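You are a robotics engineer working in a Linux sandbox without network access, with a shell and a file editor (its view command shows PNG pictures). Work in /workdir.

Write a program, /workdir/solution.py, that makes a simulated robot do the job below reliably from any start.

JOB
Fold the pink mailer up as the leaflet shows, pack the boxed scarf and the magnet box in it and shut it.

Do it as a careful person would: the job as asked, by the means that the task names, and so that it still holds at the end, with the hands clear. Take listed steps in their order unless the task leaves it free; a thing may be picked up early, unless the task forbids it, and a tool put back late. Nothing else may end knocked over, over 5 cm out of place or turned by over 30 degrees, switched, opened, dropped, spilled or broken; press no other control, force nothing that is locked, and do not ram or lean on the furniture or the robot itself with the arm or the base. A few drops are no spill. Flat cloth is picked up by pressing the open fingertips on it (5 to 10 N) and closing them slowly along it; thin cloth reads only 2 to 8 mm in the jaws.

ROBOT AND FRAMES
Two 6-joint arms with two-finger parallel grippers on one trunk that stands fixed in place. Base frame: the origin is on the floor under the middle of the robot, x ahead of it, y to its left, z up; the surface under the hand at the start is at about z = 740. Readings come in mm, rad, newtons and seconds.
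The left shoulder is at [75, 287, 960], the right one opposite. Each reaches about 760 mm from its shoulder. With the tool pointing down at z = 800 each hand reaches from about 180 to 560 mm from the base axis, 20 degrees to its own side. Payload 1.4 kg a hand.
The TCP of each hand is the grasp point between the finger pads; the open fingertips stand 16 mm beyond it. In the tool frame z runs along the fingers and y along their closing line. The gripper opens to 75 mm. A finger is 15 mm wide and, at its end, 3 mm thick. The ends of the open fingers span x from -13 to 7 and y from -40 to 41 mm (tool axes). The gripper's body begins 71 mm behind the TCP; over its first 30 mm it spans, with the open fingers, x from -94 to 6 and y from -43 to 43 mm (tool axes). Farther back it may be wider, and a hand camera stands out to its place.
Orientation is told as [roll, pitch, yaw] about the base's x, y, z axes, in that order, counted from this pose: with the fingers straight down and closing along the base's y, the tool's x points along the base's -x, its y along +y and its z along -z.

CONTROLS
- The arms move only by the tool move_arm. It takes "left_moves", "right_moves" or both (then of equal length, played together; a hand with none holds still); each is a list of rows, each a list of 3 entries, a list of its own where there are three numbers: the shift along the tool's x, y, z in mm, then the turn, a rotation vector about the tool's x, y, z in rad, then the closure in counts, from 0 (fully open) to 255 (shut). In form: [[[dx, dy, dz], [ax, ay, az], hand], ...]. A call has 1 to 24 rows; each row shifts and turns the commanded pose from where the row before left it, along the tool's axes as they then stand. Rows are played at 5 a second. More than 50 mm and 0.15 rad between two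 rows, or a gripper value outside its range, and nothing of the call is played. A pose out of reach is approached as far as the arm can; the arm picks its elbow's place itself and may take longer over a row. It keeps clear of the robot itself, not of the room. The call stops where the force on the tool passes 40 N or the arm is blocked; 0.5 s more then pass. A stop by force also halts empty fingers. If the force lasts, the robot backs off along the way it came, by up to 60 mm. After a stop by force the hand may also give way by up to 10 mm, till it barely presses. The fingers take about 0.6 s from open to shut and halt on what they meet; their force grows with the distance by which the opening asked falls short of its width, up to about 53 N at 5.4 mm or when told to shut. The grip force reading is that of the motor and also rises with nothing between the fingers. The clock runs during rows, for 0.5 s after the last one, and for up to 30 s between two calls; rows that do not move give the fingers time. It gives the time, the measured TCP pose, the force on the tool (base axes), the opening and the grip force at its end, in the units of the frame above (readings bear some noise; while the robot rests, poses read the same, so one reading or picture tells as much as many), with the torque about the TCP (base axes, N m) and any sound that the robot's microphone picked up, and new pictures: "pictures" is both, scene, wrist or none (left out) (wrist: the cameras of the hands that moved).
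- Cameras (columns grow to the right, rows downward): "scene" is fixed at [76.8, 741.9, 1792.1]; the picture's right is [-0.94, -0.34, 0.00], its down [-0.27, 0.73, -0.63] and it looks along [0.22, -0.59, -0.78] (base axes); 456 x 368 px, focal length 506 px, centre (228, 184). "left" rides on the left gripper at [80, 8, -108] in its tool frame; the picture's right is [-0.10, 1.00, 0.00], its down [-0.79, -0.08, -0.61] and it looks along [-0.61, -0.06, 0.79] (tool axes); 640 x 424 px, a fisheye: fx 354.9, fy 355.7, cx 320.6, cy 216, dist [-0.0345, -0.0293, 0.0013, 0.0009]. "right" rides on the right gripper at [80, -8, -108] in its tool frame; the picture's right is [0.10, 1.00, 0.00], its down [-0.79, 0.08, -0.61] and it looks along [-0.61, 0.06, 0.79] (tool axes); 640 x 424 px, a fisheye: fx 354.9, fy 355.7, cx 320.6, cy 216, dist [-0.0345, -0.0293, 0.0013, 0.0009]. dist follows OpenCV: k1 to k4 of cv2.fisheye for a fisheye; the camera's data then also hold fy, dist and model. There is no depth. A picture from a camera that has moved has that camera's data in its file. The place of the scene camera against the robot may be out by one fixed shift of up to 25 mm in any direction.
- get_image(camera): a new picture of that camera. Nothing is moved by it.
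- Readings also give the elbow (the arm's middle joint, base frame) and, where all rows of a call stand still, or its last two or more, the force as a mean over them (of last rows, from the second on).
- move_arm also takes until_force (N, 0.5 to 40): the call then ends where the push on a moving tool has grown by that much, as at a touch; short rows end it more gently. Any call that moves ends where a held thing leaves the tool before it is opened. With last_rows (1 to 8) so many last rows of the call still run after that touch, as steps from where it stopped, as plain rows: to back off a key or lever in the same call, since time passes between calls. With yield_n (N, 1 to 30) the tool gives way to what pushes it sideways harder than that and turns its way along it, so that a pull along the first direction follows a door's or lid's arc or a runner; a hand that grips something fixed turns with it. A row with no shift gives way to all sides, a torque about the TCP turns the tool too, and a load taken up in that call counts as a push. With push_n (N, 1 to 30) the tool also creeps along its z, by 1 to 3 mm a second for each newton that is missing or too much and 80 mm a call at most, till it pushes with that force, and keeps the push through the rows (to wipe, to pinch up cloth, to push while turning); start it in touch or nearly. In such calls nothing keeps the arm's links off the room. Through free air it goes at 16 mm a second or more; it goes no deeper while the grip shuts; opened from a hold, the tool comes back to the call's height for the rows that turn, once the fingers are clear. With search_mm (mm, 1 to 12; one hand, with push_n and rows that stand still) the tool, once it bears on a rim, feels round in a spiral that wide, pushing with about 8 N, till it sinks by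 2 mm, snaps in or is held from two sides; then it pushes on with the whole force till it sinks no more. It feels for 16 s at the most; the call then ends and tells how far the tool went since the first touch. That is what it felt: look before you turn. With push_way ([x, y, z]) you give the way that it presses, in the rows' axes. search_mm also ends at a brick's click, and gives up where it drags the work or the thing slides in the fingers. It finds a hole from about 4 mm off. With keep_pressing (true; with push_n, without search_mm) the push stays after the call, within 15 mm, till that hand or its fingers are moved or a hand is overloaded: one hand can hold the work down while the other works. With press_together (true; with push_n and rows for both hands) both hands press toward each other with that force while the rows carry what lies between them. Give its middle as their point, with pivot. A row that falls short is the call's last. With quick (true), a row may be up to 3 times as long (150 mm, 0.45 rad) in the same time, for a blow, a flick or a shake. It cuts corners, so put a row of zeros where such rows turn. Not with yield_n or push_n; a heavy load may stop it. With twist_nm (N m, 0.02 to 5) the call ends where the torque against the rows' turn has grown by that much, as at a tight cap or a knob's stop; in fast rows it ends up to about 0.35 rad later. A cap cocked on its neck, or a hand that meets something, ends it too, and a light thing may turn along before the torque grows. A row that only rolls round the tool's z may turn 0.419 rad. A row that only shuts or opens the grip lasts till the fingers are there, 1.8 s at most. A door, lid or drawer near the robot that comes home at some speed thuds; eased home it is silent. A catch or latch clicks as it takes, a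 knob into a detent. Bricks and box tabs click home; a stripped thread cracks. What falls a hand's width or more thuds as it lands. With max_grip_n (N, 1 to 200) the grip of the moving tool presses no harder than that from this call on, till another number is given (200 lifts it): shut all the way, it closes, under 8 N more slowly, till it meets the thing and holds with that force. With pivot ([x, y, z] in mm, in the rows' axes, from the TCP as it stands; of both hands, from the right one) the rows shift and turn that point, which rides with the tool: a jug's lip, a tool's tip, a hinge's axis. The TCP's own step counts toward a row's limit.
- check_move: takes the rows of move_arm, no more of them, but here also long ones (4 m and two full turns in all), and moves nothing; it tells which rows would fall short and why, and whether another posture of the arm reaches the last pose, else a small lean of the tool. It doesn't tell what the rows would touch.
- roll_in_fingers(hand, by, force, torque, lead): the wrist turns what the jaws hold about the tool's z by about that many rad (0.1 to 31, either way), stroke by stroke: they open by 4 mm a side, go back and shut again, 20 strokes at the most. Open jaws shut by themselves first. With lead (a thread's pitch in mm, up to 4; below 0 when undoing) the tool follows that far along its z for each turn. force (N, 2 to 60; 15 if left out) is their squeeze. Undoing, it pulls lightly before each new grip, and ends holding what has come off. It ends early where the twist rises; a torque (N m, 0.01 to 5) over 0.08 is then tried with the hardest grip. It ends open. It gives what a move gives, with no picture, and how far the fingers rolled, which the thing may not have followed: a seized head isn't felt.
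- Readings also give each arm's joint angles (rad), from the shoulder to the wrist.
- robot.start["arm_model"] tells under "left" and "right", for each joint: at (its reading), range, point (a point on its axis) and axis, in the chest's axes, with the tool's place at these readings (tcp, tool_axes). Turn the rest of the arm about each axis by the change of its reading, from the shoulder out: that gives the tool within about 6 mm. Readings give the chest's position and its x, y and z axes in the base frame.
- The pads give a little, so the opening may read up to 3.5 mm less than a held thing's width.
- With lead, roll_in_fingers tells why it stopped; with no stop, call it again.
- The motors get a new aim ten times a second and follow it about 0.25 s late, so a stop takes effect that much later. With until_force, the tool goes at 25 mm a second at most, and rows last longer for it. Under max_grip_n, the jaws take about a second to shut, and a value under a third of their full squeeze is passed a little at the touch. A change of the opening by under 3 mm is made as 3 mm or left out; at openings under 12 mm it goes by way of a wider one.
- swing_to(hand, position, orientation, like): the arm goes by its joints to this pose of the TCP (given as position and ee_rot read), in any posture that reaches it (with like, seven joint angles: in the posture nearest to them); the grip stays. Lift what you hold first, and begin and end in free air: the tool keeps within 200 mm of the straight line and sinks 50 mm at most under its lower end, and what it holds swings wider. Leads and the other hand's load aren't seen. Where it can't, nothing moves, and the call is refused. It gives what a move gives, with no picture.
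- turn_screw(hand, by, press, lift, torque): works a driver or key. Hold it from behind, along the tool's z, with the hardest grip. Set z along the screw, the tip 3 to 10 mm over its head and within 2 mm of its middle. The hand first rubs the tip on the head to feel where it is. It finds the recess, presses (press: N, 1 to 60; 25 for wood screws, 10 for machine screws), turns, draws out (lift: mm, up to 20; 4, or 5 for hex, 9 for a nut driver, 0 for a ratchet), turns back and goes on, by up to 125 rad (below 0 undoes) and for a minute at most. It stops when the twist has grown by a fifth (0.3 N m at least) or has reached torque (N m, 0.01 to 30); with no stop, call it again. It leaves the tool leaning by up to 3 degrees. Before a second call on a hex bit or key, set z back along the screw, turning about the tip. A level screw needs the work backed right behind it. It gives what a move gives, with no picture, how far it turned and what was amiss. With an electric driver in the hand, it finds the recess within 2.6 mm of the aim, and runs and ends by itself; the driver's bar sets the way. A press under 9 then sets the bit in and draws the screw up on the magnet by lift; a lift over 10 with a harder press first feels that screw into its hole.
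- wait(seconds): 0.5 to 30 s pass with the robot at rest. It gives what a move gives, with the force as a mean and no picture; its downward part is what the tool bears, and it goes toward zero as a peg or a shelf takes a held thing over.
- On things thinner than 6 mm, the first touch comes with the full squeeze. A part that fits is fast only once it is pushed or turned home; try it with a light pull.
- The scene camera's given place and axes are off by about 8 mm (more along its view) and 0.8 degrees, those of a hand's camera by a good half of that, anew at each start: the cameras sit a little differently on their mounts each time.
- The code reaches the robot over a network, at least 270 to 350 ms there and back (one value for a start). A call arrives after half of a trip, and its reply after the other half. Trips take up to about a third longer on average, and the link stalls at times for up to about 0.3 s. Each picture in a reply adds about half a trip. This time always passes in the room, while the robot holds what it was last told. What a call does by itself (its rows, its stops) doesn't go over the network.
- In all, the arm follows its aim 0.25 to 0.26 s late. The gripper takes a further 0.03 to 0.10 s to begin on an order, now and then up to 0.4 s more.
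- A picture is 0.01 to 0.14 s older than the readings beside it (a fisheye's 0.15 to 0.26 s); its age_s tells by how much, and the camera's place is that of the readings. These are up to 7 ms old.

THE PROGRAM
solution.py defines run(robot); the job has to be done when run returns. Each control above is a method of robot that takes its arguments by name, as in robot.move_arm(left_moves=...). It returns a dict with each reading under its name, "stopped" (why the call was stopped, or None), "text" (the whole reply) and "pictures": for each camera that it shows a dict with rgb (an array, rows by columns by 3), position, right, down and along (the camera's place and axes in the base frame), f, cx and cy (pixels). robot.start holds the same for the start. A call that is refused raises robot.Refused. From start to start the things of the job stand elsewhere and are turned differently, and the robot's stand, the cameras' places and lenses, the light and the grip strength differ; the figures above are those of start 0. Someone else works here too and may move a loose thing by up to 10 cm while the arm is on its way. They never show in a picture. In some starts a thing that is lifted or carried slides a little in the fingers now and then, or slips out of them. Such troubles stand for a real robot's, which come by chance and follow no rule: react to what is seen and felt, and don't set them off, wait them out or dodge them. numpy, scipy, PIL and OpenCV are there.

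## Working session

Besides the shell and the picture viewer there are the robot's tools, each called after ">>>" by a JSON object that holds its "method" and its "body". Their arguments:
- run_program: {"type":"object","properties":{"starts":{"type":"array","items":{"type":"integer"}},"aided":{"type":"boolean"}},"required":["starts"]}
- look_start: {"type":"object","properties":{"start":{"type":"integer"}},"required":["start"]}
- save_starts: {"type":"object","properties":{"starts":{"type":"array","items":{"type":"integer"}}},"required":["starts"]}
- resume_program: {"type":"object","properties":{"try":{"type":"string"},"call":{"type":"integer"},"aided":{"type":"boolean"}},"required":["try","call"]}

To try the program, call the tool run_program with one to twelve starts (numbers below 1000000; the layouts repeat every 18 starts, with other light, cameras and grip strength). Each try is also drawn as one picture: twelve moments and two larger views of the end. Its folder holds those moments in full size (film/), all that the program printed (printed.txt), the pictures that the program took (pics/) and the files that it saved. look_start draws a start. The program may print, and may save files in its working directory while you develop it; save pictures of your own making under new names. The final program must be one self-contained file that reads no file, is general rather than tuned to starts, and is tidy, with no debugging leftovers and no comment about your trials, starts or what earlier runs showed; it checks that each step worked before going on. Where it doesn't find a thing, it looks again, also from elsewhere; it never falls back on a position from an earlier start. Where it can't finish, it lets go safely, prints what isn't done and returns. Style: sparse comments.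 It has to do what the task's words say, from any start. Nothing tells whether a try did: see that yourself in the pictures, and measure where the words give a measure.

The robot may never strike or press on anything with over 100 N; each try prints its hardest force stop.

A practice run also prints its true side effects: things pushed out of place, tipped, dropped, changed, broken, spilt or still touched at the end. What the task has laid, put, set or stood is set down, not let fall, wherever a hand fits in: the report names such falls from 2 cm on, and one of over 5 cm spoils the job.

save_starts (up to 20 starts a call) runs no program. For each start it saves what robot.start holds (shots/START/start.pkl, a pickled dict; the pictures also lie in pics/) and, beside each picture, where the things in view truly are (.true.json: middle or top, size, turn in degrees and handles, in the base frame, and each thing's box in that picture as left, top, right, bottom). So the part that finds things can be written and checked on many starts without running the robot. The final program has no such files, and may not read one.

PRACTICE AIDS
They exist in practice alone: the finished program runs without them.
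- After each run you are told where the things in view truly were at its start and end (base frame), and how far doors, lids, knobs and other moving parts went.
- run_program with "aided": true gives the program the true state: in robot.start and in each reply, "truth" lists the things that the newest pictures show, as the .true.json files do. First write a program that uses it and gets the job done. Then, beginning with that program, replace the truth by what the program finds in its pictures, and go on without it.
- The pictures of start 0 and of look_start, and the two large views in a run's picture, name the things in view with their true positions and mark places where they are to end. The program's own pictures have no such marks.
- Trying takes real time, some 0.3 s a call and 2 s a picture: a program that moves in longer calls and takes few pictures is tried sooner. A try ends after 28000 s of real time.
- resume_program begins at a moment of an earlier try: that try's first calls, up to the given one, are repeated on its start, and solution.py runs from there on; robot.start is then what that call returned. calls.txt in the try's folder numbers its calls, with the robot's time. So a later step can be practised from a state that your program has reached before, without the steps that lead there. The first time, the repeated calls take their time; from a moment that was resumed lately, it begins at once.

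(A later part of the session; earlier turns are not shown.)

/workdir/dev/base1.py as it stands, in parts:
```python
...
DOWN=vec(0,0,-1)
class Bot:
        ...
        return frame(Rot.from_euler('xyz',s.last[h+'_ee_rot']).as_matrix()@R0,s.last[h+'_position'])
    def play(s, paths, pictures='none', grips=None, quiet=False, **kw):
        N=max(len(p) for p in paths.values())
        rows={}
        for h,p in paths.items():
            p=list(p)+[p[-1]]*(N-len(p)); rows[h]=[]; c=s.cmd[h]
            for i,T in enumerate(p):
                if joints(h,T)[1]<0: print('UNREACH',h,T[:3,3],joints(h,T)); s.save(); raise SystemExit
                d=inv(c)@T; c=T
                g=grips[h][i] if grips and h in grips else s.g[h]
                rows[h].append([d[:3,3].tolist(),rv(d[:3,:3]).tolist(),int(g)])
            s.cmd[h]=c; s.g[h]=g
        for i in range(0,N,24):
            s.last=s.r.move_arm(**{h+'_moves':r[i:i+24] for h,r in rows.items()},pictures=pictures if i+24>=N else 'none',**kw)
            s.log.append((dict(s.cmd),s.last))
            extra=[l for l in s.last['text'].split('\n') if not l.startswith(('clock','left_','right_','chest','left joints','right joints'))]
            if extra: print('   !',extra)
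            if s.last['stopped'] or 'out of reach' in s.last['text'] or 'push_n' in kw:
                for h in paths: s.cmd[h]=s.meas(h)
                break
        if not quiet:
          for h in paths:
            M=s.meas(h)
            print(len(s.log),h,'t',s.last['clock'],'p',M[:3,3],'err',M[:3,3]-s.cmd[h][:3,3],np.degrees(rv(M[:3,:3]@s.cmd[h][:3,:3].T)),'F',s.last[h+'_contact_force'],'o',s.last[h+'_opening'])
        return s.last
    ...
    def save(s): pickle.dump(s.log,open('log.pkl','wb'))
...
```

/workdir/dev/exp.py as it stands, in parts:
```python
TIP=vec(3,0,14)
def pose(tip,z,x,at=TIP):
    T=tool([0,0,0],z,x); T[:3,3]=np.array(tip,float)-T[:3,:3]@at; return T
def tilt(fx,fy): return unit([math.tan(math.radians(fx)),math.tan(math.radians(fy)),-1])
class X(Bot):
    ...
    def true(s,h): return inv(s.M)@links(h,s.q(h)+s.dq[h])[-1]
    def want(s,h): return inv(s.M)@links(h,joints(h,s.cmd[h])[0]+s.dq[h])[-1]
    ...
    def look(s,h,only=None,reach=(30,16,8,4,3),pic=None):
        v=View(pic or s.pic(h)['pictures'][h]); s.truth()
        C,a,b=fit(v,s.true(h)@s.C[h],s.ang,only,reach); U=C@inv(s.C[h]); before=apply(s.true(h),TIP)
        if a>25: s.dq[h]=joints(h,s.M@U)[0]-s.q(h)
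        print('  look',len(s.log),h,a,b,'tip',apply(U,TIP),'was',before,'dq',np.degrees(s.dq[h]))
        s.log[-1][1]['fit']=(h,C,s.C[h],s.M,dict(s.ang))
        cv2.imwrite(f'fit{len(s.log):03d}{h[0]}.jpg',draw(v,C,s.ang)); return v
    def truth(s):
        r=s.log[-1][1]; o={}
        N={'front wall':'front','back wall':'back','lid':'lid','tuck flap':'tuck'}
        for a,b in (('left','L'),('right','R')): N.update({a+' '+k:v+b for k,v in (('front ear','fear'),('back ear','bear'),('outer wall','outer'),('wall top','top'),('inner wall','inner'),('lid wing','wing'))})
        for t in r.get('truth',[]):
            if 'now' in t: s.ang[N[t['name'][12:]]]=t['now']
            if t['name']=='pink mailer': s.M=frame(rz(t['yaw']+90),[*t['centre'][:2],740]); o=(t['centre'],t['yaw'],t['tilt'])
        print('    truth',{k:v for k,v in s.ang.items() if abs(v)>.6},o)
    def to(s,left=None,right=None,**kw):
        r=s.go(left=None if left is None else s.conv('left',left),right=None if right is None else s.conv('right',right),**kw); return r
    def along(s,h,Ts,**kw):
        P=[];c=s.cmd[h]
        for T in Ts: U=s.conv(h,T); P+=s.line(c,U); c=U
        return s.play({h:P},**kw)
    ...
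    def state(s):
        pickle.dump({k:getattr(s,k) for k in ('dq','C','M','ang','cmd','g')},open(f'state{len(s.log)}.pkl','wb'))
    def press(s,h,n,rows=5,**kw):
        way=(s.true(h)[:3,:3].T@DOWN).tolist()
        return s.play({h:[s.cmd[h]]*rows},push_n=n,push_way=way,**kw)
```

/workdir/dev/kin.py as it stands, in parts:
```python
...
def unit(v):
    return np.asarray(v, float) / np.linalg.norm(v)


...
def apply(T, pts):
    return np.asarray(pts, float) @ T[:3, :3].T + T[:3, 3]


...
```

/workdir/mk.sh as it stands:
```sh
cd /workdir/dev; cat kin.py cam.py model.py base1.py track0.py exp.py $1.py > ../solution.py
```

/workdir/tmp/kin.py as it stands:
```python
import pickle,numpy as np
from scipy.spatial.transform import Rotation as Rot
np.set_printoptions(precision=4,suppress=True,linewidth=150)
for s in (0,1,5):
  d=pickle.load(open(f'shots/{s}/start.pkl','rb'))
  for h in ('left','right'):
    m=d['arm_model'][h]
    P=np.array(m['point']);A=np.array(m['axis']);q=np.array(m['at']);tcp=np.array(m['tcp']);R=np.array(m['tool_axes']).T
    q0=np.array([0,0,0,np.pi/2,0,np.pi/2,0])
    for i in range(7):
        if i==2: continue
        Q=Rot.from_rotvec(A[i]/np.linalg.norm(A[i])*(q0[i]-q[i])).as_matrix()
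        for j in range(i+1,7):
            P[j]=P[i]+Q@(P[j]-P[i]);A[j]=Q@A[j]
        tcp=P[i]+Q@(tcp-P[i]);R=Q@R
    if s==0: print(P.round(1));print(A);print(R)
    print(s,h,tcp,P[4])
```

>>> {"method": "run_program", "body": {"starts": [5], "aided": true}}

```text
start 5: the program ran to its end; ended at 76 s after 73 calls; force stops 1, the hardest at 40 N; side effects: mailer is still touched; picture: runs/005_start5/film.png
truly, at the start (base frame, mm): pink mailer middle [431.0, -30.0, 741.0], turned -90.0 degrees; boxed scarf middle [502.0, 302.0, 749.0], turned -113.0 degrees; pink mailer inside top [435.0, -30.0, 743.0], turned -90.0 degrees; magnet box middle [461.0, -352.0, 748.0], turned -89.0 degrees; pink mailer right front ear middle [348.0, -139.0, 741.0], turned to -0.0 degrees (shut 90.0, open 0.0); pink mailer front wall middle [347.0, -30.0, 741.0], turned to 0.0 degrees (shut 90.0, open 0.0); pink mailer right outer wall middle [431.0, -149.0, 741.0], turned to -0.0 degrees (shut 90.0, open 0.0); pink mailer right wall top middle [431.0, -183.0, 741.0], turned to 0.0 degrees (shut 90.0, open 0.0); pink mailer right inner wall middle [431.0, -216.0, 741.0], turned to 0.0 degrees (shut 90.0, open 0.0); pink mailer right back ear middle [514.0, -138.0, 741.0], turned to 0.0 degrees (shut 90.0, open 0.0); pink mailer left front ear middle [348.0, 79.0, 741.0], turned to -0.0 degrees (shut 90.0, open 0.0); pink mailer back wall middle [516.0, -30.0, 741.0], turned to -0.0 degrees (shut 90.0, open 0.0); pink mailer left outer wall middle [431.0, 89.0, 741.0], turned to -0.0 degrees (shut 90.0, open 0.0); pink mailer left wall top middle [431.0, 123.0, 741.0], turned to 0.0 degrees (shut 90.0, open 0.0); pink mailer left back ear middle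 [514.0, 79.0, 741.0], turned to 0.0 degrees (shut 90.0, open 0.0); pink mailer right lid wing middle [599.0, -129.0, 741.0], turned to 0.0 degrees (shut 90.0, open 0.0)
truly, at the end (base frame, mm): pink mailer middle [431.0, -30.0, 741.0], turned -90.0 degrees; boxed scarf middle [502.0, 302.0, 749.0], turned -113.0 degrees; pink mailer inside top [435.0, -30.0, 743.0], turned -90.0 degrees; magnet box middle [461.0, -352.0, 748.0], turned -89.0 degrees; pink mailer right outer wall middle [431.0, -149.0, 741.0], turned to 0.0 degrees (shut 90.0, open 0.0); pink mailer right back ear middle [514.0, -138.0, 742.0], turned to 0.0 degrees (shut 90.0, open 0.0); pink mailer back wall middle [516.0, -30.0, 741.0], turned to 0.0 degrees (shut 90.0, open 0.0); pink mailer right wall top middle [431.0, -182.0, 742.0], turned to -0.0 degrees (shut 90.0, open 0.0); pink mailer right front ear middle [348.0, -138.0, 741.0], turned to 0.0 degrees (shut 90.0, open 0.0); pink mailer right inner wall middle [431.0, -216.0, 742.0], turned to -0.0 degrees (shut 90.0, open 0.0); pink mailer front wall middle [347.0, -30.0, 742.0], turned to 0.0 degrees (shut 90.0, open 0.0); pink mailer left front ear middle [348.0, 79.0, 742.0], turned to -0.0 degrees (shut 90.0, open 0.0); pink mailer right lid wing middle [599.0, -129.0, 741.0], turned to 0.0 degrees (shut 90.0, open 0.0); pink mailer lid middle [599.0, -30.0, 741.0], turned to -0.0 degrees (shut 90.0, open 0.0); pink mailer left wall top middle [431.0, 123.0, 742.0], turned to -0.0 degrees (shut 90.0, open 0.0); pink mailer left outer wall middle [431.0, 89.0, 741.0], turned to -0.0 degrees (shut 90.0, open 0.0)
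truly, parts that move: pink mailer right front ear turns from 90 (shut) to 0 (open) degrees: -0 at the start, -0 to -0 on the way, 0 at the end; pink mailer front wall turns from 90 (shut) to 0 (open) degrees: 0 at the start, 0 to 0 on the way, 0 at the end; pink mailer right outer wall turns from 90 (shut) to 0 (open) degrees: -0 at the start, -0 to -0 on the way, 0 at the end; pink mailer right wall top turns from 90 (shut) to 0 (open) degrees: 0 at the start, 0 to 0 on the way, -0 at the end; pink mailer right inner wall turns from 90 (shut) to 0 (open) degrees: 0 at the start, 0 to 0 on the way, -0 at the end; pink mailer right back ear turns from 90 (shut) to 0 (open) degrees: 0 at the start, 0 to 0 on the way, 0 at the end; pink mailer left front ear turns from 90 (shut) to 0 (open) degrees: -0 at the start, -0 to -0 on the way, -0 at the end; pink mailer back wall turns from 90 (shut) to 0 (open) degrees: -0 at the start, -0 to -0 on the way, 0 at the end
0.5  1.1  1. ] F [-1.3, -0.3, -3.4] o 0.0
    truth {} ([431.0, -30.0, 741.0], -90.0, 0)
  look 16 left 247 248 tip [-81.7  50.8  38.2] was [-80.7  51.   38.2] dq [ 0.6 -0.3  2.  -2.7  1.1  5.8]
   ! ['stops so far: 1, the hardest at 40 N']
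17 left t 27.2 p [351.6  18.8 791. ] err [-1.5  2.5 -6.1] [-0.4  0.9  1. ] F [-0.5, -0.3, -3.3] o 0.0
    truth {} ([431.0, -30.0, 741.0], -90.0, 0)
   ! ['stops so far: 1, the hardest at 40 N']
18 left t 29.4 p [327.1  18.2 763.6] err [-4.3  2.5 -1.8] [ 0.4  1.9 -0.3] F [0.2, 0.3, 1.7] o 0.0
    truth {} ([431.0, -30.0, 741.0], -90.0, 0)
    truth {} ([431.0, -30.0, 741.0], -90.0, 0)
  look 19 left 249 252 tip [-99.9  51.9   6.8] was [-102.5   51.6    7. ] dq [ 0.2 -0.2  1.7 -2.8  1.1  5.7]
   ! ['stops so far: 1, the hardest at 40 N']
20 left t 35.7 p [376.7  17.4 800.9] err [-0.1  1.5 -2.2] [-0.3  0.2  1.3] F [-3.7, 5.0, 2.2] o 0.0
    truth {} ([431.0, -30.0, 741.0], -90.0, 0)
   ! ['stops so far: 1, the hardest at 40 N']
21 left t 38.2 p [329.3  17.  775.6] err [-2.9  1.5 -1.3] [ 0.4  1.8 -0.3] F [0.0, 0.9, 3.0] o 0.0
    truth {} ([431.0, -30.0, 741.0], -90.0, 0)
    truth {} ([431.0, -30.0, 741.0], -90.0, 0)
  look 22 left 244 245 tip [-98.1  51.2  18.6] was [-97.8  51.4  18.6] dq [ 0.2 -0.2  1.7 -2.8  1.1  5.7]
   ! ['stops so far: 1, the hardest at 40 N']
23 left t 44.6 p [397.1  19.4 792.9] err [-2.   3.2 -2.1] [-0.   0.7  1. ] F [-4.3, 3.9, 2.0] o 0.0
    truth {} ([431.0, -30.0, 741.0], -90.0, 0)
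   ! ['stops so far: 1, the hardest at 40 N']
24 left t 47.2 p [344.4  18.3 789.3] err [-3.   2.4 -5.7] [ 0.7  2.2 -0.5] F [3.1, -3.5, -1.5] o 0.0
    truth {} ([431.0, -30.0, 741.0], -90.0, 0)
    truth {} ([431.0, -30.0, 741.0], -90.0, 0)
  look 25 left 239 241 tip [-83.6  52.7  32.7] was [-82.8  52.   32.6] dq [ 0.3 -0.3  1.9 -2.8  1.1  5.7]
   ! ['stops so far: 1, the hardest at 40 N']
26 left t 53.4 p [409.2  21.2 777.8] err [-4.   5.6 -2.6] [0.7 1.2 1. ] F [-4.7, 4.2, 2.0] o 0.0
    truth {} ([431.0, -30.0, 741.0], -90.0, 0)
   ! ['stops so far: 1, the hardest at 40 N']
27 left t 56.0 p [363.9  14.2 796.3] err [-2.3 -1.3 -6.3] [-0.   1.7 -0.7] F [3.8, -4.8, -3.8] o 0.0
    truth {} ([431.0, -30.0, 741.0], -90.0, 0)
    truth {} ([431.0, -30.0, 741.0], -90.0, 0)
  look 28 left 232 236 tip [-64.7  48.8  39.8] was [-64.6  49.   39.6] dq [ 0.3 -0.4  1.9 -2.8  1.1  5.8]
   ! ['stops so far: 1, the hardest at 40 N']
29 left t 62.3 p [336.6 116.7 876.1] err [ 5.2  0.2 -3.5] [-0.  -0.5  1.4] F [-0.4, 0.5, -2.9] o 0.0
```

```bash
cd /workdir; sed -n 10,32p runs/005*/printed.txt | cut -c1-330
```

```text
  look 2 right 359 365 tip [ -33.  -113.4  109.8] was [ -33.8 -114.   110.8] dq [ 0.8 -0.5  0.8 -1.4  0.7 -3.1]
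3 left t 11.1 p [299.   14.  810.7] err [-2.4  0.8 -1.2] [-0.4  1.1  1.1] F [-0.3, -0.4, 2.8] o 0.0
3 right t 11.1 p [454.4 -93.1 768.6] err [-2.1 -2.4 -0.3] [-0.2  0.3  0.4] F [-4.9, -2.4, 1.8] o 0.0
    truth {} ([431.0, -30.0, 741.0], -90.0, 0)
  look 4 right 232 240 tip [ 24.1 -61.4  13.6] was [ 22.9 -57.5  14.7] dq [ 0.2 -0.5  1.  -1.6  0.6 -3.5]
5 right t 13.5 p [454.7 -91.9 759.2] err [0. 0. 0.] [0. 0. 0.] F [-1.3, -1.9, 5.1] o 0.0
    truth {} ([431.0, -30.0, 741.0], -90.0, 0)
  look 6 right 212 221 tip [ 24.8 -60.4   4.5] was [ 24.4 -60.2   4.3] dq [ 0.2 -0.5  0.9 -1.5  0.6 -3.6]
7 left t 15.3 p [299.8  16.6 763.9] err [-1.6  3.3  1.3] [0.4 0.8 0.6] F [-0.2, 0.0, 2.4] o 0.0
    truth {} ([431.0, -30.0, 741.0], -90.0, 0)
  look 8 left 267 274 tip [-127.7   48.9    7.1] was [-126.8   53.4   13.1] dq [ 0.4 -0.   1.6 -3.2  1.1  5.7]
9 left t 17.6 p [301.4  14.6 758.1] err [0. 0. 0.] [0. 0. 0.] F [-2.5, 1.8, 3.7] o 0.0
    truth {} ([431.0, -30.0, 741.0], -90.0, 0)
  look 10 left 265 277 tip [-126.9   48.3    1.6] was [-126.1   46.8    1.4] dq [ 0.4 -0.1  1.6 -2.7  1.1  5.8]
11 left t 20.1 p [305.5  16.8 756.8] err [-14.8   0.4  -1.1] [0.6 3.  0.1] F [-19.7, -2.4, 20.5] o 0.0
    truth {} ([431.0, -30.0, 741.0], -90.0, 0)
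  look 12 left 271 279 tip [-126.1   48.1    1.4] was [-123.3   50.5    0. ] dq [ 1.  -0.4  1.8 -2.7  1.   5.8]
   ! ['stops so far: 1, the hardest at 40 N', 'stopped in row 3 (left hand): the force on the tool passed its limit at 40 N (the readings are from after the stop); the commanded pose is now the measured one']
13 left t 22.1 p [308.9  15.7 759.4] err [0. 0. 0.] [0. 0. 0.] F [-1.8, 4.9, 1.6] o 0.0
    truth {} ([431.0, -30.0, 741.0], -90.0, 0)
  look 14 left 258 264 tip [-120.3   50.2    3.1] was [-122.6   46.9    4. ] dq [ 0.4 -0.3  1.8 -2.6  1.   5.6]
   ! ['stops so far: 1, the hardest at 40 N']
15 left t 25.1 p [348.1  17.2 794.9] err [-1.4  1.  -6.6] [-0.5  1.1  1. ] F [-1.3, -0.3, -3.4] o 0.0
```

```bash
cd /workdir; ls runs/005*/ | grep -v jpg; sed -i "s/'left joints','right joints'/'left joints','right joints','stops so far'/" dev/base1.py; cat > dev/e5.py <<'EOF'
def run(robot):
    b=X(robot,open('/workdir/runs/005_start5/state10.pkl','rb').read())
    try: main(b)
    finally: b.save()
def main(b):
    def way(h,d): return (b.true(h)[:3,:3].T@unit(d)).tolist()
    F=lambda x,z,t=8: pose([x,50,z],tilt(t,0),[0,1,0])
    b.to(left=F(-127,12,30)); b.to(left=F(-127,10)); b.look('left')
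    b.press('left',1); b.look('left')
    x,_,z=apply(b.want('left'),TIP)
    b.along('left',[F(x+k,z) for k in np.arange(1.5,-111-x,1.5)],push_n=1,push_way=way('left',DOWN)); b.look('left')
    x,_,z=apply(b.want('left'),TIP)
    b.along('left',[F(x,z+k) for k in np.arange(1,20,1.5)],push_n=3,push_way=way('left',[1,0,0])); b.look('left')
    b.state()
    arc=lambda a,r: F(-54-r*math.cos(math.radians(a)),r*math.sin(math.radians(a)),8+min(a,90)/4)
    b.along('left',[arc(a,52) for a in range(25,61,5)]); b.look('left')
    if b.ang['front']<10: return
    for top in (60,95,125,150):
        b.along('left',[arc(a,45) for a in range(top-30,top+1,10)],pictures='wrist'); b.truth()
        b.along('left',[arc(a,50) for a in range(top-10,max(top-80,5),-10)]); b.truth()
        b.last=b.r.wait(seconds=3); b.look('left')
EOF
sh mk.sh e5
```

```text
calls.txt
film
film.png
log.pkl
pics
printed.txt
probes.pkl
solution.py
state10.pkl
```

>>> {"method": "resume_program", "body": {"try": "runs/005_start5", "call": 10, "aided": true}}

```text
start 5: the program ran to its end; ended at 34 s after 11 calls; force stops 0; side effects: mailer is still touched; picture: runs/006_start5/film.png
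truly, at the start (base frame, mm): pink mailer middle [431.0, -30.0, 741.0], turned -90.0 degrees; boxed scarf middle [502.0, 302.0, 749.0], turned -113.0 degrees; pink mailer inside top [435.0, -30.0, 743.0], turned -90.0 degrees; magnet box middle [461.0, -352.0, 748.0], turned -89.0 degrees; pink mailer right front ear middle [348.0, -139.0, 741.0], turned to -0.0 degrees (shut 90.0, open 0.0); pink mailer front wall middle [347.0, -30.0, 741.0], turned to 0.0 degrees (shut 90.0, open 0.0); pink mailer right outer wall middle [431.0, -149.0, 741.0], turned to -0.0 degrees (shut 90.0, open 0.0); pink mailer right wall top middle [431.0, -183.0, 741.0], turned to 0.0 degrees (shut 90.0, open 0.0); pink mailer right inner wall middle [431.0, -216.0, 741.0], turned to 0.0 degrees (shut 90.0, open 0.0); pink mailer right back ear middle [514.0, -138.0, 741.0], turned to 0.0 degrees (shut 90.0, open 0.0); pink mailer left front ear middle [348.0, 79.0, 741.0], turned to -0.0 degrees (shut 90.0, open 0.0); pink mailer back wall middle [516.0, -30.0, 741.0], turned to -0.0 degrees (shut 90.0, open 0.0); pink mailer left outer wall middle [431.0, 89.0, 741.0], turned to -0.0 degrees (shut 90.0, open 0.0); pink mailer left wall top middle [431.0, 123.0, 741.0], turned to 0.0 degrees (shut 90.0, open 0.0); pink mailer left back ear middle [514.0, 79.0, 741.0], turned to 0.0 degrees (shut 90.0, open 0.0); pink mailer right lid wing middle [599.0, -129.0, 741.0], turned to 0.0 degrees (shut 90.0, open 0.0)
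truly, at the end (base frame, mm): pink mailer middle [431.0, -30.0, 741.0], turned -90.0 degrees; boxed scarf middle [502.0, 302.0, 749.0], turned -113.0 degrees; pink mailer inside top [435.0, -30.0, 743.0], turned -90.0 degrees; magnet box middle [461.0, -352.0, 748.0], turned -89.0 degrees; pink mailer right outer wall middle [431.0, -149.0, 741.0], turned to 0.0 degrees (shut 90.0, open 0.0); pink mailer front wall middle [347.0, -30.0, 742.0], turned to 0.0 degrees (shut 90.0, open 0.0); pink mailer right back ear middle [514.0, -138.0, 741.0], turned to 0.0 degrees (shut 90.0, open 0.0); pink mailer left front ear middle [348.0, 79.0, 742.0], turned to -0.0 degrees (shut 90.0, open 0.0); pink mailer back wall middle [516.0, -30.0, 741.0], turned to 0.0 degrees (shut 90.0, open 0.0); pink mailer right wall top middle [431.0, -183.0, 742.0], turned to -0.0 degrees (shut 90.0, open 0.0); pink mailer right front ear middle [348.0, -138.0, 742.0], turned to 0.0 degrees (shut 90.0, open 0.0); pink mailer left outer wall middle [431.0, 89.0, 742.0], turned to -0.0 degrees (shut 90.0, open 0.0); pink mailer right inner wall middle [431.0, -216.0, 742.0], turned to -0.0 degrees (shut 90.0, open 0.0); pink mailer left wall top middle [431.0, 123.0, 742.0], turned to -0.0 degrees (shut 90.0, open 0.0); pink mailer right lid wing middle [599.0, -129.0, 741.0], turned to 0.0 degrees (shut 90.0, open 0.0); pink mailer lid middle [599.0, -30.0, 742.0], turned to -0.0 degrees (shut 90.0, open 0.0)
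truly, parts that move: pink mailer right front ear turns from 90 (shut) to 0 (open) degrees: -0 at the start, -0 to -0 on the way, 0 at the end; pink mailer front wall turns from 90 (shut) to 0 (open) degrees: 0 at the start, 0 to 0 on the way, 0 at the end; pink mailer right outer wall turns from 90 (shut) to 0 (open) degrees: -0 at the start, -0 to -0 on the way, 0 at the end; pink mailer right wall top turns from 90 (shut) to 0 (open) degrees: 0 at the start, 0 to 0 on the way, -0 at the end; pink mailer right inner wall turns from 90 (shut) to 0 (open) degrees: 0 at the start, 0 to 0 on the way, -0 at the end; pink mailer right back ear turns from 90 (shut) to 0 (open) degrees: 0 at the start, 0 to 0 on the way, 0 at the end; pink mailer left front ear turns from 90 (shut) to 0 (open) degrees: -0 at the start, -0 to -0 on the way, -0 at the end; pink mailer back wall turns from 90 (shut) to 0 (open) degrees: -0 at the start, -0 to -0 on the way, 0 at the end
1 left t 19.2 p [301.1  15.2 764.4] err [-0.1 -1.2 -4.1] [-0.1  0.2  0. ] F [1.3, -4.0, -3.2] o 0.0
2 left t 20.9 p [312.9  14.1 769.6] err [ 7.1 -3.3  0.6] [-0.8 -2.4  0.8] F [-2.6, 4.1, 2.3] o 0.0
    truth {} ([431.0, -30.0, 741.0], -90.0, 0)
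  look 3 left 168 176 tip [-122.2   49.1   11.5] was [-119.4   46.5   10.7] dq [ 0.3 -0.5  2.  -2.2  0.5  5.9]
4 left t 23.3 p [309.   16.1 768.2] err [0. 0. 0.] [0. 0. 0.] F [-1.1, 1.8, 1.7] o 0.0
    truth {} ([431.0, -30.0, 741.0], -90.0, 0)
  look 5 left 163 169 tip [-123.4   49.8   10.5] was [-126.4   51.3   10.1] dq [ 0.3 -0.5  2.1 -3.   1.2  6.1]
6 left t 26.2 p [320.8  15.9 764. ] err [0. 0. 0.] [0. 0. 0.] F [-4.2, 4.4, 2.7] o 0.0
    truth {} ([431.0, -30.0, 741.0], -90.0, 0)
  look 7 left 143 149 tip [-112.7   48.8    6.4] was [-111.8   49.6    6.3] dq [ 0.5 -0.6  2.2 -3.1  1.1  6.1]
8 left t 30.2 p [360.4  12.2 781.3] err [0. 0. 0.] [0. 0. 0.] F [-5.6, 5.6, 1.1] o 0.0
    truth {} ([431.0, -30.0, 741.0], -90.0, 0)
  look 9 left 171 175 tip [-74.   45.2  24.2] was [-72.8  44.3  23.5] dq [ 0.6 -0.8  2.4 -2.9  1.2  6.1]
10 left t 33.2 p [347.5  19.1 795.8] err [-3.9  3.1 -5.2] [ 0.5  1.7 -0.6] F [3.5, -6.0, -2.1] o 0.0
    truth {} ([431.0, -30.0, 741.0], -90.0, 0)
  look 11 left 256 261 tip [-82.6  52.9  38.5] was [-84.2  53.3  39.7] dq [ 0.4 -0.4  2.  -2.8  1.2  5.9]
```

```bash
cd /workdir; ls runs; head -30 runs/006*/printed.txt | cut -c1-230
```

```text
002_start0
003_start2
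004_start2
005_start5
006_start5
1 left t 19.2 p [301.1  15.2 764.4] err [-0.1 -1.2 -4.1] [-0.1  0.2  0. ] F [1.3, -4.0, -3.2] o 0.0
2 left t 20.9 p [312.9  14.1 769.6] err [ 7.1 -3.3  0.6] [-0.8 -2.4  0.8] F [-2.6, 4.1, 2.3] o 0.0
    truth {} ([431.0, -30.0, 741.0], -90.0, 0)
  look 3 left 168 176 tip [-122.2   49.1   11.5] was [-119.4   46.5   10.7] dq [ 0.3 -0.5  2.  -2.2  0.5  5.9]
4 left t 23.3 p [309.   16.1 768.2] err [0. 0. 0.] [0. 0. 0.] F [-1.1, 1.8, 1.7] o 0.0
    truth {} ([431.0, -30.0, 741.0], -90.0, 0)
  look 5 left 163 169 tip [-123.4   49.8   10.5] was [-126.4   51.3   10.1] dq [ 0.3 -0.5  2.1 -3.   1.2  6.1]
6 left t 26.2 p [320.8  15.9 764. ] err [0. 0. 0.] [0. 0. 0.] F [-4.2, 4.4, 2.7] o 0.0
    truth {} ([431.0, -30.0, 741.0], -90.0, 0)
  look 7 left 143 149 tip [-112.7   48.8    6.4] was [-111.8   49.6    6.3] dq [ 0.5 -0.6  2.2 -3.1  1.1  6.1]
8 left t 30.2 p [360.4  12.2 781.3] err [0. 0. 0.] [0. 0. 0.] F [-5.6, 5.6, 1.1] o 0.0
    truth {} ([431.0, -30.0, 741.0], -90.0, 0)
  look 9 left 171 175 tip [-74.   45.2  24.2] was [-72.8  44.3  23.5] dq [ 0.6 -0.8  2.4 -2.9  1.2  6.1]
10 left t 33.2 p [347.5  19.1 795.8] err [-3.9  3.1 -5.2] [ 0.5  1.7 -0.6] F [3.5, -6.0, -2.1] o 0.0
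    truth {} ([431.0, -30.0, 741.0], -90.0, 0)
  look 11 left 256 261 tip [-82.6  52.9  38.5] was [-84.2  53.3  39.7] dq [ 0.4 -0.4  2.  -2.8  1.2  5.9]
```

```bash
cd /workdir; python3 - <<'EOF'
s=open('dev/base1.py').read()
s=s.replace("quiet=False, **kw):\n        N=max(len(p) for p in paths.values())","quiet=False, still=0, **kw):\n        N=max(len(p) for p in paths.values())+still")
open('dev/base1.py','w').write(s)
EOF
cat > dev/e5.py <<'EOF'
def run(robot):
    b=X(robot,open('/workdir/runs/005_start5/state10.pkl','rb').read())
    try: main(b)
    finally: b.save()
def main(b):
    def way(h,d): return (b.true(h)[:3,:3].T@unit(d)).tolist()
    F=lambda x,z,t=5: pose([x,50,z],tilt(t,0),[0,1,0])
    for attempt in range(3):
        b.to(left=F(-130,15,5),still=3); b.to(left=F(-125,6),still=3); b.look('left')
        b.to(left=F(-123,-1),n=3,still=3); b.look('left')
        x,_,z=apply(b.want('left'),TIP)
        if attempt==0: b.along('left',[F(x+k,z) for k in np.arange(1.5,-109-x,1.5)],push_n=1.5,push_way=way('left',DOWN))
        else: b.along('left',[F(x+k,z+1) for k in np.arange(1.5,-109-x,1.5)],still=2)
        b.look('left')
        x,_,z=apply(b.want('left'),TIP)
        if attempt<2: b.along('left',[F(x,z+k) for k in np.arange(1,20,1.5)],push_n=3,push_way=way('left',[1,0,0]))
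        else: b.along('left',[F(x+k*.3,z+k) for k in np.arange(1,20,1.5)])
        b.look('left')
        if b.ang['front']>5: break
    else: return
    b.state()
    arc=lambda a,r: F(-54-r*math.cos(math.radians(a)),r*math.sin(math.radians(a)),5+min(a,90)/4)
    b.along('left',[arc(a,52) for a in range(25,61,5)]); b.look('left')
    if b.ang['front']<10: return
    for top in (60,95,125,150):
        b.along('left',[arc(a,45) for a in range(top-30,top+1,10)],pictures='wrist'); b.truth()
        b.along('left',[arc(a,50) for a in range(top-10,max(top-80,5),-10)]); b.truth()
        b.last=b.r.wait(seconds=3); b.look('left')
EOF
sh mk.sh e5
```

```text
(no output)
```

>>> {"method": "resume_program", "body": {"try": "runs/005_start5", "call": 10, "aided": true}}

```text
start 5: the program ran to its end; ended at 61 s after 27 calls; force stops 0; side effects: mailer is still touched; picture: runs/007_start5/film.png
truly, at the start (base frame, mm): pink mailer middle [431.0, -30.0, 741.0], turned -90.0 degrees; boxed scarf middle [502.0, 302.0, 749.0], turned -113.0 degrees; pink mailer inside top [435.0, -30.0, 743.0], turned -90.0 degrees; magnet box middle [461.0, -352.0, 748.0], turned -89.0 degrees; pink mailer right front ear middle [348.0, -139.0, 741.0], turned to -0.0 degrees (shut 90.0, open 0.0); pink mailer front wall middle [347.0, -30.0, 741.0], turned to 0.0 degrees (shut 90.0, open 0.0); pink mailer right outer wall middle [431.0, -149.0, 741.0], turned to -0.0 degrees (shut 90.0, open 0.0); pink mailer right wall top middle [431.0, -183.0, 741.0], turned to 0.0 degrees (shut 90.0, open 0.0); pink mailer right inner wall middle [431.0, -216.0, 741.0], turned to 0.0 degrees (shut 90.0, open 0.0); pink mailer right back ear middle [514.0, -138.0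, 741.0], turned to 0.0 degrees (shut 90.0, open 0.0); pink mailer left front ear middle [348.0, 79.0, 741.0], turned to -0.0 degrees (shut 90.0, open 0.0); pink mailer back wall middle [516.0, -30.0, 741.0], turned to -0.0 degrees (shut 90.0, open 0.0); pink mailer left outer wall middle [431.0, 89.0, 741.0], turned to -0.0 degrees (shut 90.0, open 0.0); pink mailer left wall top middle [431.0, 123.0, 741.0], turned to 0.0 degrees (shut 90.0, open 0.0); pink mailer left back ear middle [514.0, 79.0, 741.0], turned to 0.0 degrees (shut 90.0, open 0.0); pink mailer right lid wing middle [599.0, -129.0, 741.0], turned to 0.0 degrees (shut 90.0, open 0.0)
truly, at the end (base frame, mm): pink mailer middle [438.0, -27.0, 741.0], turned -94.0 degrees; boxed scarf middle [502.0, 302.0, 749.0], turned -113.0 degrees; pink mailer inside top [442.0, -27.0, 743.0], turned -94.0 degrees; magnet box middle [461.0, -352.0, 748.0], turned -89.0 degrees; pink mailer right outer wall middle [430.0, -145.0, 742.0], turned to 0.0 degrees (shut 90.0, open 0.0); pink mailer front wall middle [354.0, -21.0, 742.0], turned to 1.3 degrees (shut 90.0, open 0.0); pink mailer left front ear middle [363.0, 88.0, 742.0], turned to -0.0 degrees (shut 90.0, open 0.0); pink mailer right back ear middle [513.0, -141.0, 742.0], turned to 0.0 degrees (shut 90.0, open 0.0); pink mailer back wall middle [522.0, -32.0, 741.0], turned to 0.0 degrees (shut 90.0, open 0.0); pink mailer right wall top middle [427.0, -179.0, 742.0], turned to -0.0 degrees (shut 90.0, open 0.0); pink mailer right front ear middle [348.0, -129.0, 742.0], turned to 0.0 degrees (shut 90.0, open 0.0); pink mailer right inner wall middle [425.0, -212.0, 742.0], turned to -0.0 degrees (shut 90.0, open 0.0); pink mailer left outer wall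 middle [446.0, 92.0, 742.0], turned to -0.0 degrees (shut 90.0, open 0.0); pink mailer right lid wing middle [599.0, -137.0, 742.0], turned to 0.0 degrees (shut 90.0, open 0.0); pink mailer left wall top middle [449.0, 126.0, 742.0], turned to -0.0 degrees (shut 90.0, open 0.0); pink mailer lid middle [605.0, -38.0, 742.0], turned to -0.0 degrees (shut 90.0, open 0.0)
truly, parts that move: pink mailer right front ear turns from 90 (shut) to 0 (open) degrees: -0 at the start, -0 to -0 on the way, 0 at the end; pink mailer front wall turns from 90 (shut) to 0 (open) degrees: 0 at the start, 0 to 1.3 on the way, 1.3 at the end; pink mailer right outer wall turns from 90 (shut) to 0 (open) degrees: -0 at the start, -0 to -0 on the way, 0 at the end; pink mailer right wall top turns from 90 (shut) to 0 (open) degrees: 0 at the start, 0 to 0 on the way, -0 at the end; pink mailer right inner wall turns from 90 (shut) to 0 (open) degrees: 0 at the start, 0 to 0 on the way, -0 at the end; pink mailer right back ear turns from 90 (shut) to 0 (open) degrees: 0 at the start, 0 to 0 on the way, 0 at the end; pink mailer left front ear turns from 90 (shut) to 0 (open) degrees: -0 at the start, -0 to -0 on the way, -0 at the end; pink mailer back wall turns from 90 (shut) to 0 (open) degrees: -0 at the start, -0 to -0 on the way, 0 at the end
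 {'front': 1.2} ([434.0, -28.0, 741.0], -92.0, 0)
  look 9 left 159 166 tip [-86.5  36.5  20.2] was [-86.3  35.   19.4] dq [ 0.5 -1.   2.6 -3.   1.   5.8]
10 left t 34.0 p [311.7  27.9 770.9] err [ 1.5  6.1 -1.3] [ 1.4  0.2 -1.3] F [1.3, -2.5, -2.3] o 0.0
11 left t 35.7 p [316.1  28.  764.4] err [0.9 6.3 1.4] [ 1.1 -0.1 -0.7] F [-2.4, 3.6, 1.8] o 0.0
    truth {'front': 1.2} ([434.0, -28.0, 741.0], -92.0, 0)
  look 12 left 145 152 tip [-123.1   56.2    6.9] was [-124.3   56.7    7.4] dq [ 0.4 -0.8  2.5 -3.2  1.1  5.8]
13 left t 38.3 p [316.4  26.5 758. ] err [0.3 4.4 1.6] [ 1.  -0.4 -0.8] F [-2.3, 2.2, 4.8] o 0.0
    truth {'front': 1.2} ([434.0, -28.0, 741.0], -92.0, 0)
  look 14 left 137 141 tip [-122.2   55.1    0.8] was [-122.7   54.7    0.6] dq [ 0.3 -0.8  2.4 -3.1  1.1  5.8]
15 left t 41.7 p [322.5  26.3 758.2] err [-5.5  4.8  0.8] [ 1.   1.2 -0.1] F [-6.4, 4.8, 3.1] o 0.0
    truth {'front': 1.2} ([434.0, -28.0, 741.0], -92.0, 0)
  look 16 left 143 149 tip [-117.9   54.3    0.6] was [-116.5   54.9    0.9] dq [ 0.5 -0.8  2.6 -3.2  1.   5.9]
17 left t 45.7 p [356.7  17.4 776.6] err [0. 0. 0.] [0. 0. 0.] F [-4.3, 4.5, 1.2] o 0.0
    truth {'front': 1.2} ([436.0, -27.0, 741.0], -93.0, 0)
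  look 18 left 162 174 tip [-86.1  43.2  19.5] was [-85.4  43.   18.8] dq [ 0.5 -1.   2.6 -3.   1.   6.2]
19 left t 48.0 p [312.4  28.6 768.8] err [-1.1  3.2 -3.3] [ 1.2  1.  -1.2] F [3.6, -5.4, -2.4] o 0.0
20 left t 49.6 p [316.9  26.2 762.2] err [-1.6  1.1 -0.7] [ 0.9  0.8 -0.8] F [-2.4, 2.4, 2.3] o 0.0
    truth {'front': 1.2} ([436.0, -27.0, 741.0], -93.0, 0)
  look 21 left 138 143 tip [-125.8   50.6    4.7] was [-126.8   51.3    5.3] dq [ 0.5 -0.7  2.4 -3.1  0.9  6.1]
22 left t 52.3 p [317.6  27.9 758.2] err [-2.   2.2  1.8] [ 0.9  0.7 -0.6] F [-0.5, -0.1, 3.8] o 0.0
    truth {'front': 1.2} ([436.0, -27.0, 741.0], -93.0, 0)
  look 23 left 133 138 tip [-125.1   52.     0.6] was [-125.2   52.3    0.7] dq [ 0.5 -0.7  2.3 -3.1  1.   6.1]
24 left t 55.9 p [325.1  29.  757.8] err [-8.   3.4  0.4] [0.8 2.1 0.3] F [-7.0, 4.1, 6.4] o 0.0
    truth {'front': 1.2} ([436.0, -27.0, 741.0], -93.0, 0)
  look 25 left 134 142 tip [-119.2   53.2    0.6] was [-117.9   53.2    0.1] dq [ 0.6 -0.8  2.4 -3.   0.9  6.2]
26 left t 60.0 p [336.2  27.4 772.2] err [-2.4  1.8 -4.6] [ 0.6  0.7 -0.2] F [0.2, -1.2, -4.1] o 0.0
    truth {'front': 1.3} ([438.0, -27.0, 741.0], -94.0, 0)
  look 27 left 141 149 tip [-109.5   50.5   14.1] was [-110.4   49.8   14.8] dq [ 0.5 -0.6  2.3 -3.   1.   6. ]
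```

```bash
cd /workdir; cut -c1-200 runs/007*/printed.txt | head -24
```

```text
1 left t 20.4 p [307.   16.4 774.1] err [ 3.6 -1.1 -0.1] [-0.3 -1.2  0.3] F [-3.5, 4.8, 1.9] o 0.0
2 left t 22.1 p [310.2  19.5 765.6] err [1.8 2.1 0.5] [ 0.5 -0.8  0.1] F [-3.2, 4.1, 2.7] o 0.0
    truth {} ([431.0, -30.0, 741.0], -90.0, 0)
  look 3 left 141 146 tip [-123.8   52.9    8. ] was [-123.1   52.2    6.5] dq [ 0.4 -0.6  2.1 -2.9  1.1  6. ]
4 left t 24.6 p [312.5  18.6 758.1] err [1.2 1.9 1.5] [ 0.8 -0.3  0.4] F [-5.3, 4.4, 4.5] o 0.0
    truth {} ([431.0, -30.0, 741.0], -90.0, 0)
  look 5 left 135 145 tip [-121.5   52.1    0.6] was [-121.7   52.1    0.5] dq [ 0.5 -0.6  2.2 -3.   1.2  6.1]
6 left t 27.8 p [316.3  19.1 758.4] err [0. 0. 0.] [0. 0. 0.] F [-6.8, 3.5, 6.0] o 0.0
    truth {} ([431.0, -30.0, 741.0], -90.0, 0)
  look 7 left 140 142 tip [-119.6   52.1    0.5] was [-118.3   52.4    0.7] dq [ 0.5 -0.7  2.3 -3.1  0.9  6.1]
8 left t 31.7 p [352.5   8.1 777.4] err [0. 0. 0.] [0. 0. 0.] F [-4.5, 4.4, 1.6] o 0.0
    truth {'front': 1.2} ([434.0, -28.0, 741.0], -92.0, 0)
  look 9 left 159 166 tip [-86.5  36.5  20.2] was [-86.3  35.   19.4] dq [ 0.5 -1.   2.6 -3.   1.   5.8]
10 left t 34.0 p [311.7  27.9 770.9] err [ 1.5  6.1 -1.3] [ 1.4  0.2 -1.3] F [1.3, -2.5, -2.3] o 0.0
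11 left t 35.7 p [316.1  28.  764.4] err [0.9 6.3 1.4] [ 1.1 -0.1 -0.7] F [-2.4, 3.6, 1.8] o 0.0
    truth {'front': 1.2} ([434.0, -28.0, 741.0], -92.0, 0)
  look 12 left 145 152 tip [-123.1   56.2    6.9] was [-124.3   56.7    7.4] dq [ 0.4 -0.8  2.5 -3.2  1.1  5.8]
13 left t 38.3 p [316.4  26.5 758. ] err [0.3 4.4 1.6] [ 1.  -0.4 -0.8] F [-2.3, 2.2, 4.8] o 0.0
    truth {'front': 1.2} ([434.0, -28.0, 741.0], -92.0, 0)
  look 14 left 137 141 tip [-122.2   55.1    0.8] was [-122.7   54.7    0.6] dq [ 0.3 -0.8  2.4 -3.1  1.1  5.8]
15 left t 41.7 p [322.5  26.3 758.2] err [-5.5  4.8  0.8] [ 1.   1.2 -0.1] F [-6.4, 4.8, 3.1] o 0.0
    truth {'front': 1.2} ([434.0, -28.0, 741.0], -92.0, 0)
  look 16 left 143 149 tip [-117.9   54.3    0.6] was [-116.5   54.9    0.9] dq [ 0.5 -0.8  2.6 -3.2  1.   5.9]
17 left t 45.7 p [356.7  17.4 776.6] err [0. 0. 0.] [0. 0. 0.] F [-4.3, 4.5, 1.2] o 0.0
```

```bash
cd /workdir; sed -i "s/TIP=vec(3,0,14)/TIP=vec(3,0,14.5)/" dev/exp.py; cat > dev/e6.py <<'EOF'
def run(robot):
    b=X(robot,open('/workdir/runs/005_start5/state10.pkl','rb').read())
    try: main(b)
    finally: b.save()
def main(b):
    def way(h,d): return (b.true(h)[:3,:3].T@unit(d)).tolist()
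    F=lambda x,z,t=25: pose([x,25,z],tilt(t,-10),[0,1,0])
    R=lambda z: pose([5,-30,z],tilt(0,15),[0,-1,0])
    b.to(left=F(-135,25),right=pose([25,-55,30],tilt(10,15),[-1,0,0])); b.g['right']=0
    b.to(right=R(30)); b.to(right=R(12),still=3); b.look('right')
    b.press('right',10,rows=8,keep_pressing=True); b.look('right')
    for attempt in range(3):
        b.to(left=F(-130,15),still=1); b.to(left=F(-122,6),still=3); b.look('left')
        b.to(left=F(-119,0),n=3,still=3); b.look('left')
        pre=(12,16,20)[attempt]
        b.along('left',[F(-114+pre*k/8,k*.5) for k in range(1,9)],still=1); b.look('left')
        b.along('left',[F(-114+pre+k*.15,4+k) for k in range(1,15)],still=1); b.look('left')
        if b.ang['front']>5: break
    else: return
    b.state()
    arc=lambda a,r: F(-54-r*math.cos(math.radians(a)),r*math.sin(math.radians(a)),25+min(a,90)/6)
    b.along('left',[arc(a,46) for a in range(25,61,5)]); b.look('left')
    if b.ang['front']<10: return
    for top in (60,):
        b.along('left',[arc(a,50) for a in range(top-10,max(top-80,5),-10)]); b.truth()
        b.last=b.r.wait(seconds=3); b.look('left')
    b.along('right',[R(25),pose([45,-50,25],tilt(-10,15),[0,-1,0])]); b.g['right']=255
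    b.to(right=pose([45,-50,12],tilt(-10,15),[0,-1,0]),still=3); b.press('right',8,rows=8,keep_pressing=True); b.look('right')
    for top in (95,120,140):
        b.along('left',[arc(a,48) for a in range(top-60,top+1,10)],pictures='wrist'); b.truth()
        b.along('left',[arc(a,50) for a in range(top-10,max(top-80,5),-10)]); b.truth()
        b.last=b.r.wait(seconds=3); b.look('left')
EOF
sh mk.sh e6
```

```text
(no output)
```

>>> {"method": "resume_program", "body": {"try": "runs/005_start5", "call": 10, "aided": true}}

```text
start 5: the program ran to its end; ended at 69 s after 33 calls; force stops 1, the hardest at 40 N; side effects: mailer is still touched; picture: runs/008_start5/film.png
truly, at the start (base frame, mm): pink mailer middle [431.0, -30.0, 741.0], turned -90.0 degrees; boxed scarf middle [502.0, 302.0, 749.0], turned -113.0 degrees; pink mailer inside top [435.0, -30.0, 743.0], turned -90.0 degrees; magnet box middle [461.0, -352.0, 748.0], turned -89.0 degrees; pink mailer right front ear middle [348.0, -139.0, 741.0], turned to -0.0 degrees (shut 90.0, open 0.0); pink mailer front wall middle [347.0, -30.0, 741.0], turned to 0.0 degrees (shut 90.0, open 0.0); pink mailer right outer wall middle [431.0, -149.0, 741.0], turned to -0.0 degrees (shut 90.0, open 0.0); pink mailer right wall top middle [431.0, -183.0, 741.0], turned to 0.0 degrees (shut 90.0, open 0.0); pink mailer right inner wall middle [431.0, -216.0, 741.0], turned to 0.0 degrees (shut 90.0, open 0.0); pink mailer right back ear middle [514.0, -138.0, 741.0], turned to 0.0 degrees (shut 90.0, open 0.0); pink mailer left front ear middle [348.0, 79.0, 741.0], turned to -0.0 degrees (shut 90.0, open 0.0); pink mailer back wall middle [516.0, -30.0, 741.0], turned to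 -0.0 degrees (shut 90.0, open 0.0); pink mailer left outer wall middle [431.0, 89.0, 741.0], turned to -0.0 degrees (shut 90.0, open 0.0); pink mailer left wall top middle [431.0, 123.0, 741.0], turned to 0.0 degrees (shut 90.0, open 0.0); pink mailer left back ear middle [514.0, 79.0, 741.0], turned to 0.0 degrees (shut 90.0, open 0.0); pink mailer right lid wing middle [599.0, -129.0, 741.0], turned to 0.0 degrees (shut 90.0, open 0.0)
truly, at the end (base frame, mm): pink mailer middle [447.0, -35.0, 741.0], turned -99.0 degrees; boxed scarf middle [502.0, 302.0, 749.0], turned -113.0 degrees; pink mailer inside top [451.0, -35.0, 743.0], turned -99.0 degrees; magnet box middle [461.0, -352.0, 748.0], turned -89.0 degrees; pink mailer front wall middle [364.0, -22.0, 742.0], turned to 0.1 degrees (shut 90.0, open 0.0); pink mailer back wall middle [530.0, -48.0, 742.0], turned to 0.0 degrees (shut 90.0, open 0.0); pink mailer left front ear middle [381.0, 86.0, 742.0], turned to 0.1 degrees (shut 90.0, open 0.0); pink mailer right outer wall middle [428.0, -152.0, 742.0], turned to 0.2 degrees (shut 90.0, open 0.0); pink mailer right front ear middle [348.0, -129.0, 742.0], turned to 0.2 degrees (shut 90.0, open 0.0); pink mailer right back ear middle [512.0, -155.0, 742.0], turned to 0.2 degrees (shut 90.0, open 0.0); pink mailer right wall top middle [423.0, -186.0, 742.0], turned to -0.0 degrees (shut 90.0, open 0.0); pink mailer left outer wall middle [465.0, 83.0, 742.0], turned to 0.0 degrees (shut 90.0, open 0.0); pink mailer left back ear middle [546.0, 60.0, 742.0], turned to 0.1 degrees (shut 90.0, open 0.0); pink mailer right inner wall middle [418.0, -218.0, 742.0], turned to -0.0 degrees (shut 90.0, open 0.0); pink mailer lid middle [612.0, -60.0, 742.0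], turned to -0.0 degrees (shut 90.0, open 0.0); pink mailer left wall top middle [470.0, 116.0, 742.0], turned to -0.0 degrees (shut 90.0, open 0.0)
truly, parts that move: pink mailer right front ear turns from 90 (shut) to 0 (open) degrees: -0 at the start, -0 to 0.2 on the way, 0.2 at the end; pink mailer front wall turns from 90 (shut) to 0 (open) degrees: 0 at the start, 0 to 1.1 on the way, 0.1 at the end; pink mailer right outer wall turns from 90 (shut) to 0 (open) degrees: -0 at the start, -0 to 0.3 on the way, 0.2 at the end; pink mailer right wall top turns from 90 (shut) to 0 (open) degrees: 0 at the start, 0 to 0 on the way, -0 at the end; pink mailer right inner wall turns from 90 (shut) to 0 (open) degrees: 0 at the start, 0 to 0 on the way, -0 at the end; pink mailer right back ear turns from 90 (shut) to 0 (open) degrees: 0 at the start, 0 to 0.2 on the way, 0.2 at the end; pink mailer left front ear turns from 90 (shut) to 0 (open) degrees: -0 at the start, -0 to 0.1 on the way, 0.1 at the end; pink mailer back wall turns from 90 (shut) to 0 (open) degrees: -0 at the start, -0 to -0 on the way, 0 at the end
3.9] dq [ 0.5 -0.5  2.3 -3.1  1.   5.3]
16 left t 43.2 p [303.8  -3.1 769.1] err [ 1.1  1.3 -3.1] [ 0.9  0.2 -0.9] F [2.3, -4.8, -2.9] o 0.0
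17 left t 45.0 p [311.   -3.6 763.2] err [0.2 0.9 0.2] [ 0.4 -0.2 -0. ] F [-3.0, 3.8, 2.8] o 0.0
    truth {} ([433.0, -29.0, 741.0], -91.0, 0)
  look 18 left 166 174 tip [-121.    25.6    6.7] was [-121.7   26.     6.3] dq [ 0.4 -0.4  2.1 -2.9  0.9  5.3]
19 left t 47.5 p [313.7  -3.1 758. ] err [0.6 1.1 1.6] [ 0.3 -0.2  0.2] F [-4.0, 3.0, 3.8] o 0.0
    truth {} ([433.0, -29.0, 741.0], -91.0, 0)
  look 20 left 162 169 tip [-118.3   26.2    1.6] was [-118.4   26.2    1.6] dq [ 0.4 -0.4  2.1 -3.   1.   5.3]
21 left t 50.7 p [317.1  -1.3 757.5] err [-17.   3.  -3.] [0.5 4.1 0.4] F [-15.6, 3.3, 16.6] o 0.0
    truth {} ([433.0, -29.0, 741.0], -91.0, 0)
  look 22 left 114 120 tip [-118.1   26.2    1.4] was [-115.9   27.7    0.4] dq [ 0.8 -0.7  2.2 -2.9  0.8  5.5]
23 left t 55.1 p [336.6  -3.1 770.7] err [-1.8 -0.5 -3. ] [0.3 0.6 0.1] F [0.1, -1.0, -3.6] o 0.0
    truth {'front': 0.7} ([436.0, -29.0, 741.0], -92.0, 0)
  look 24 left 145 146 tip [-99.8  24.5  13.4] was [-101.2   22.7   14.9] dq [ 0.5 -0.4  2.1 -3.   1.1  5.6]
25 left t 57.1 p [307.2  -3.1 769.4] err [ 1.  -1.3 -2.7] [ 0.7  0.4 -1.2] F [3.4, -4.2, -2.7] o 0.0
26 left t 58.7 p [313.5  -2.1 762.6] err [-0.8  0.  -0.3] [ 0.2  0.1 -0.4] F [-2.2, 3.9, 2.3] o 0.0
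    truth {'front': 0.7} ([436.0, -29.0, 741.0], -92.0, 0)
  look 27 left 165 166 tip [-122.4   24.6    6.2] was [-122.8   25.     5.7] dq [ 0.5 -0.3  1.9 -2.7  1.2  5.7]
28 left t 61.3 p [317.1   0.1 757.6] err [0.2 1.9 1.3] [0.5 0.1 0.1] F [-6.5, 4.2, 6.9] o 0.0
    truth {'front': 0.7} ([436.0, -29.0, 741.0], -92.0, 0)
  look 29 left 157 162 tip [-119.3   26.4    1.6] was [-118.9   27.     1.3] dq [ 0.6 -0.4  1.9 -2.7  1.2  5.8]
   ! ['stopped in row 8 (left hand): the force on the tool passed its limit at 40 N (the readings are from after the stop); the commanded pose is now the measured one']
30 left t 64.2 p [323.7  -0.5 759.9] err [0. 0. 0.] [0. 0. 0.] F [-1.0, 0.3, 1.3] o 0.0
    truth {'front': 1.1} ([441.0, -32.0, 741.0], -95.0, 0)
  look 31 left 106 109 tip [-119.1   21.7    3.6] was [-119.8   22.3    3.3] dq [ 0.5 -0.3  1.6 -2.5  1.   5.9]
32 left t 68.6 p [345.6   2.5 768.4] err [-4.7  1.8 -5.6] [0.  1.4 0.3] F [-0.8, -1.6, -3.3] o 0.0
    truth {} ([447.0, -35.0, 741.0], -99.0, 0)
  look 33 left 154 158 tip [-105.2   22.5   11.7] was [-105.1   21.6   12.3] dq [ 0.5 -0.3  1.9 -2.8  0.9  5.5]
```

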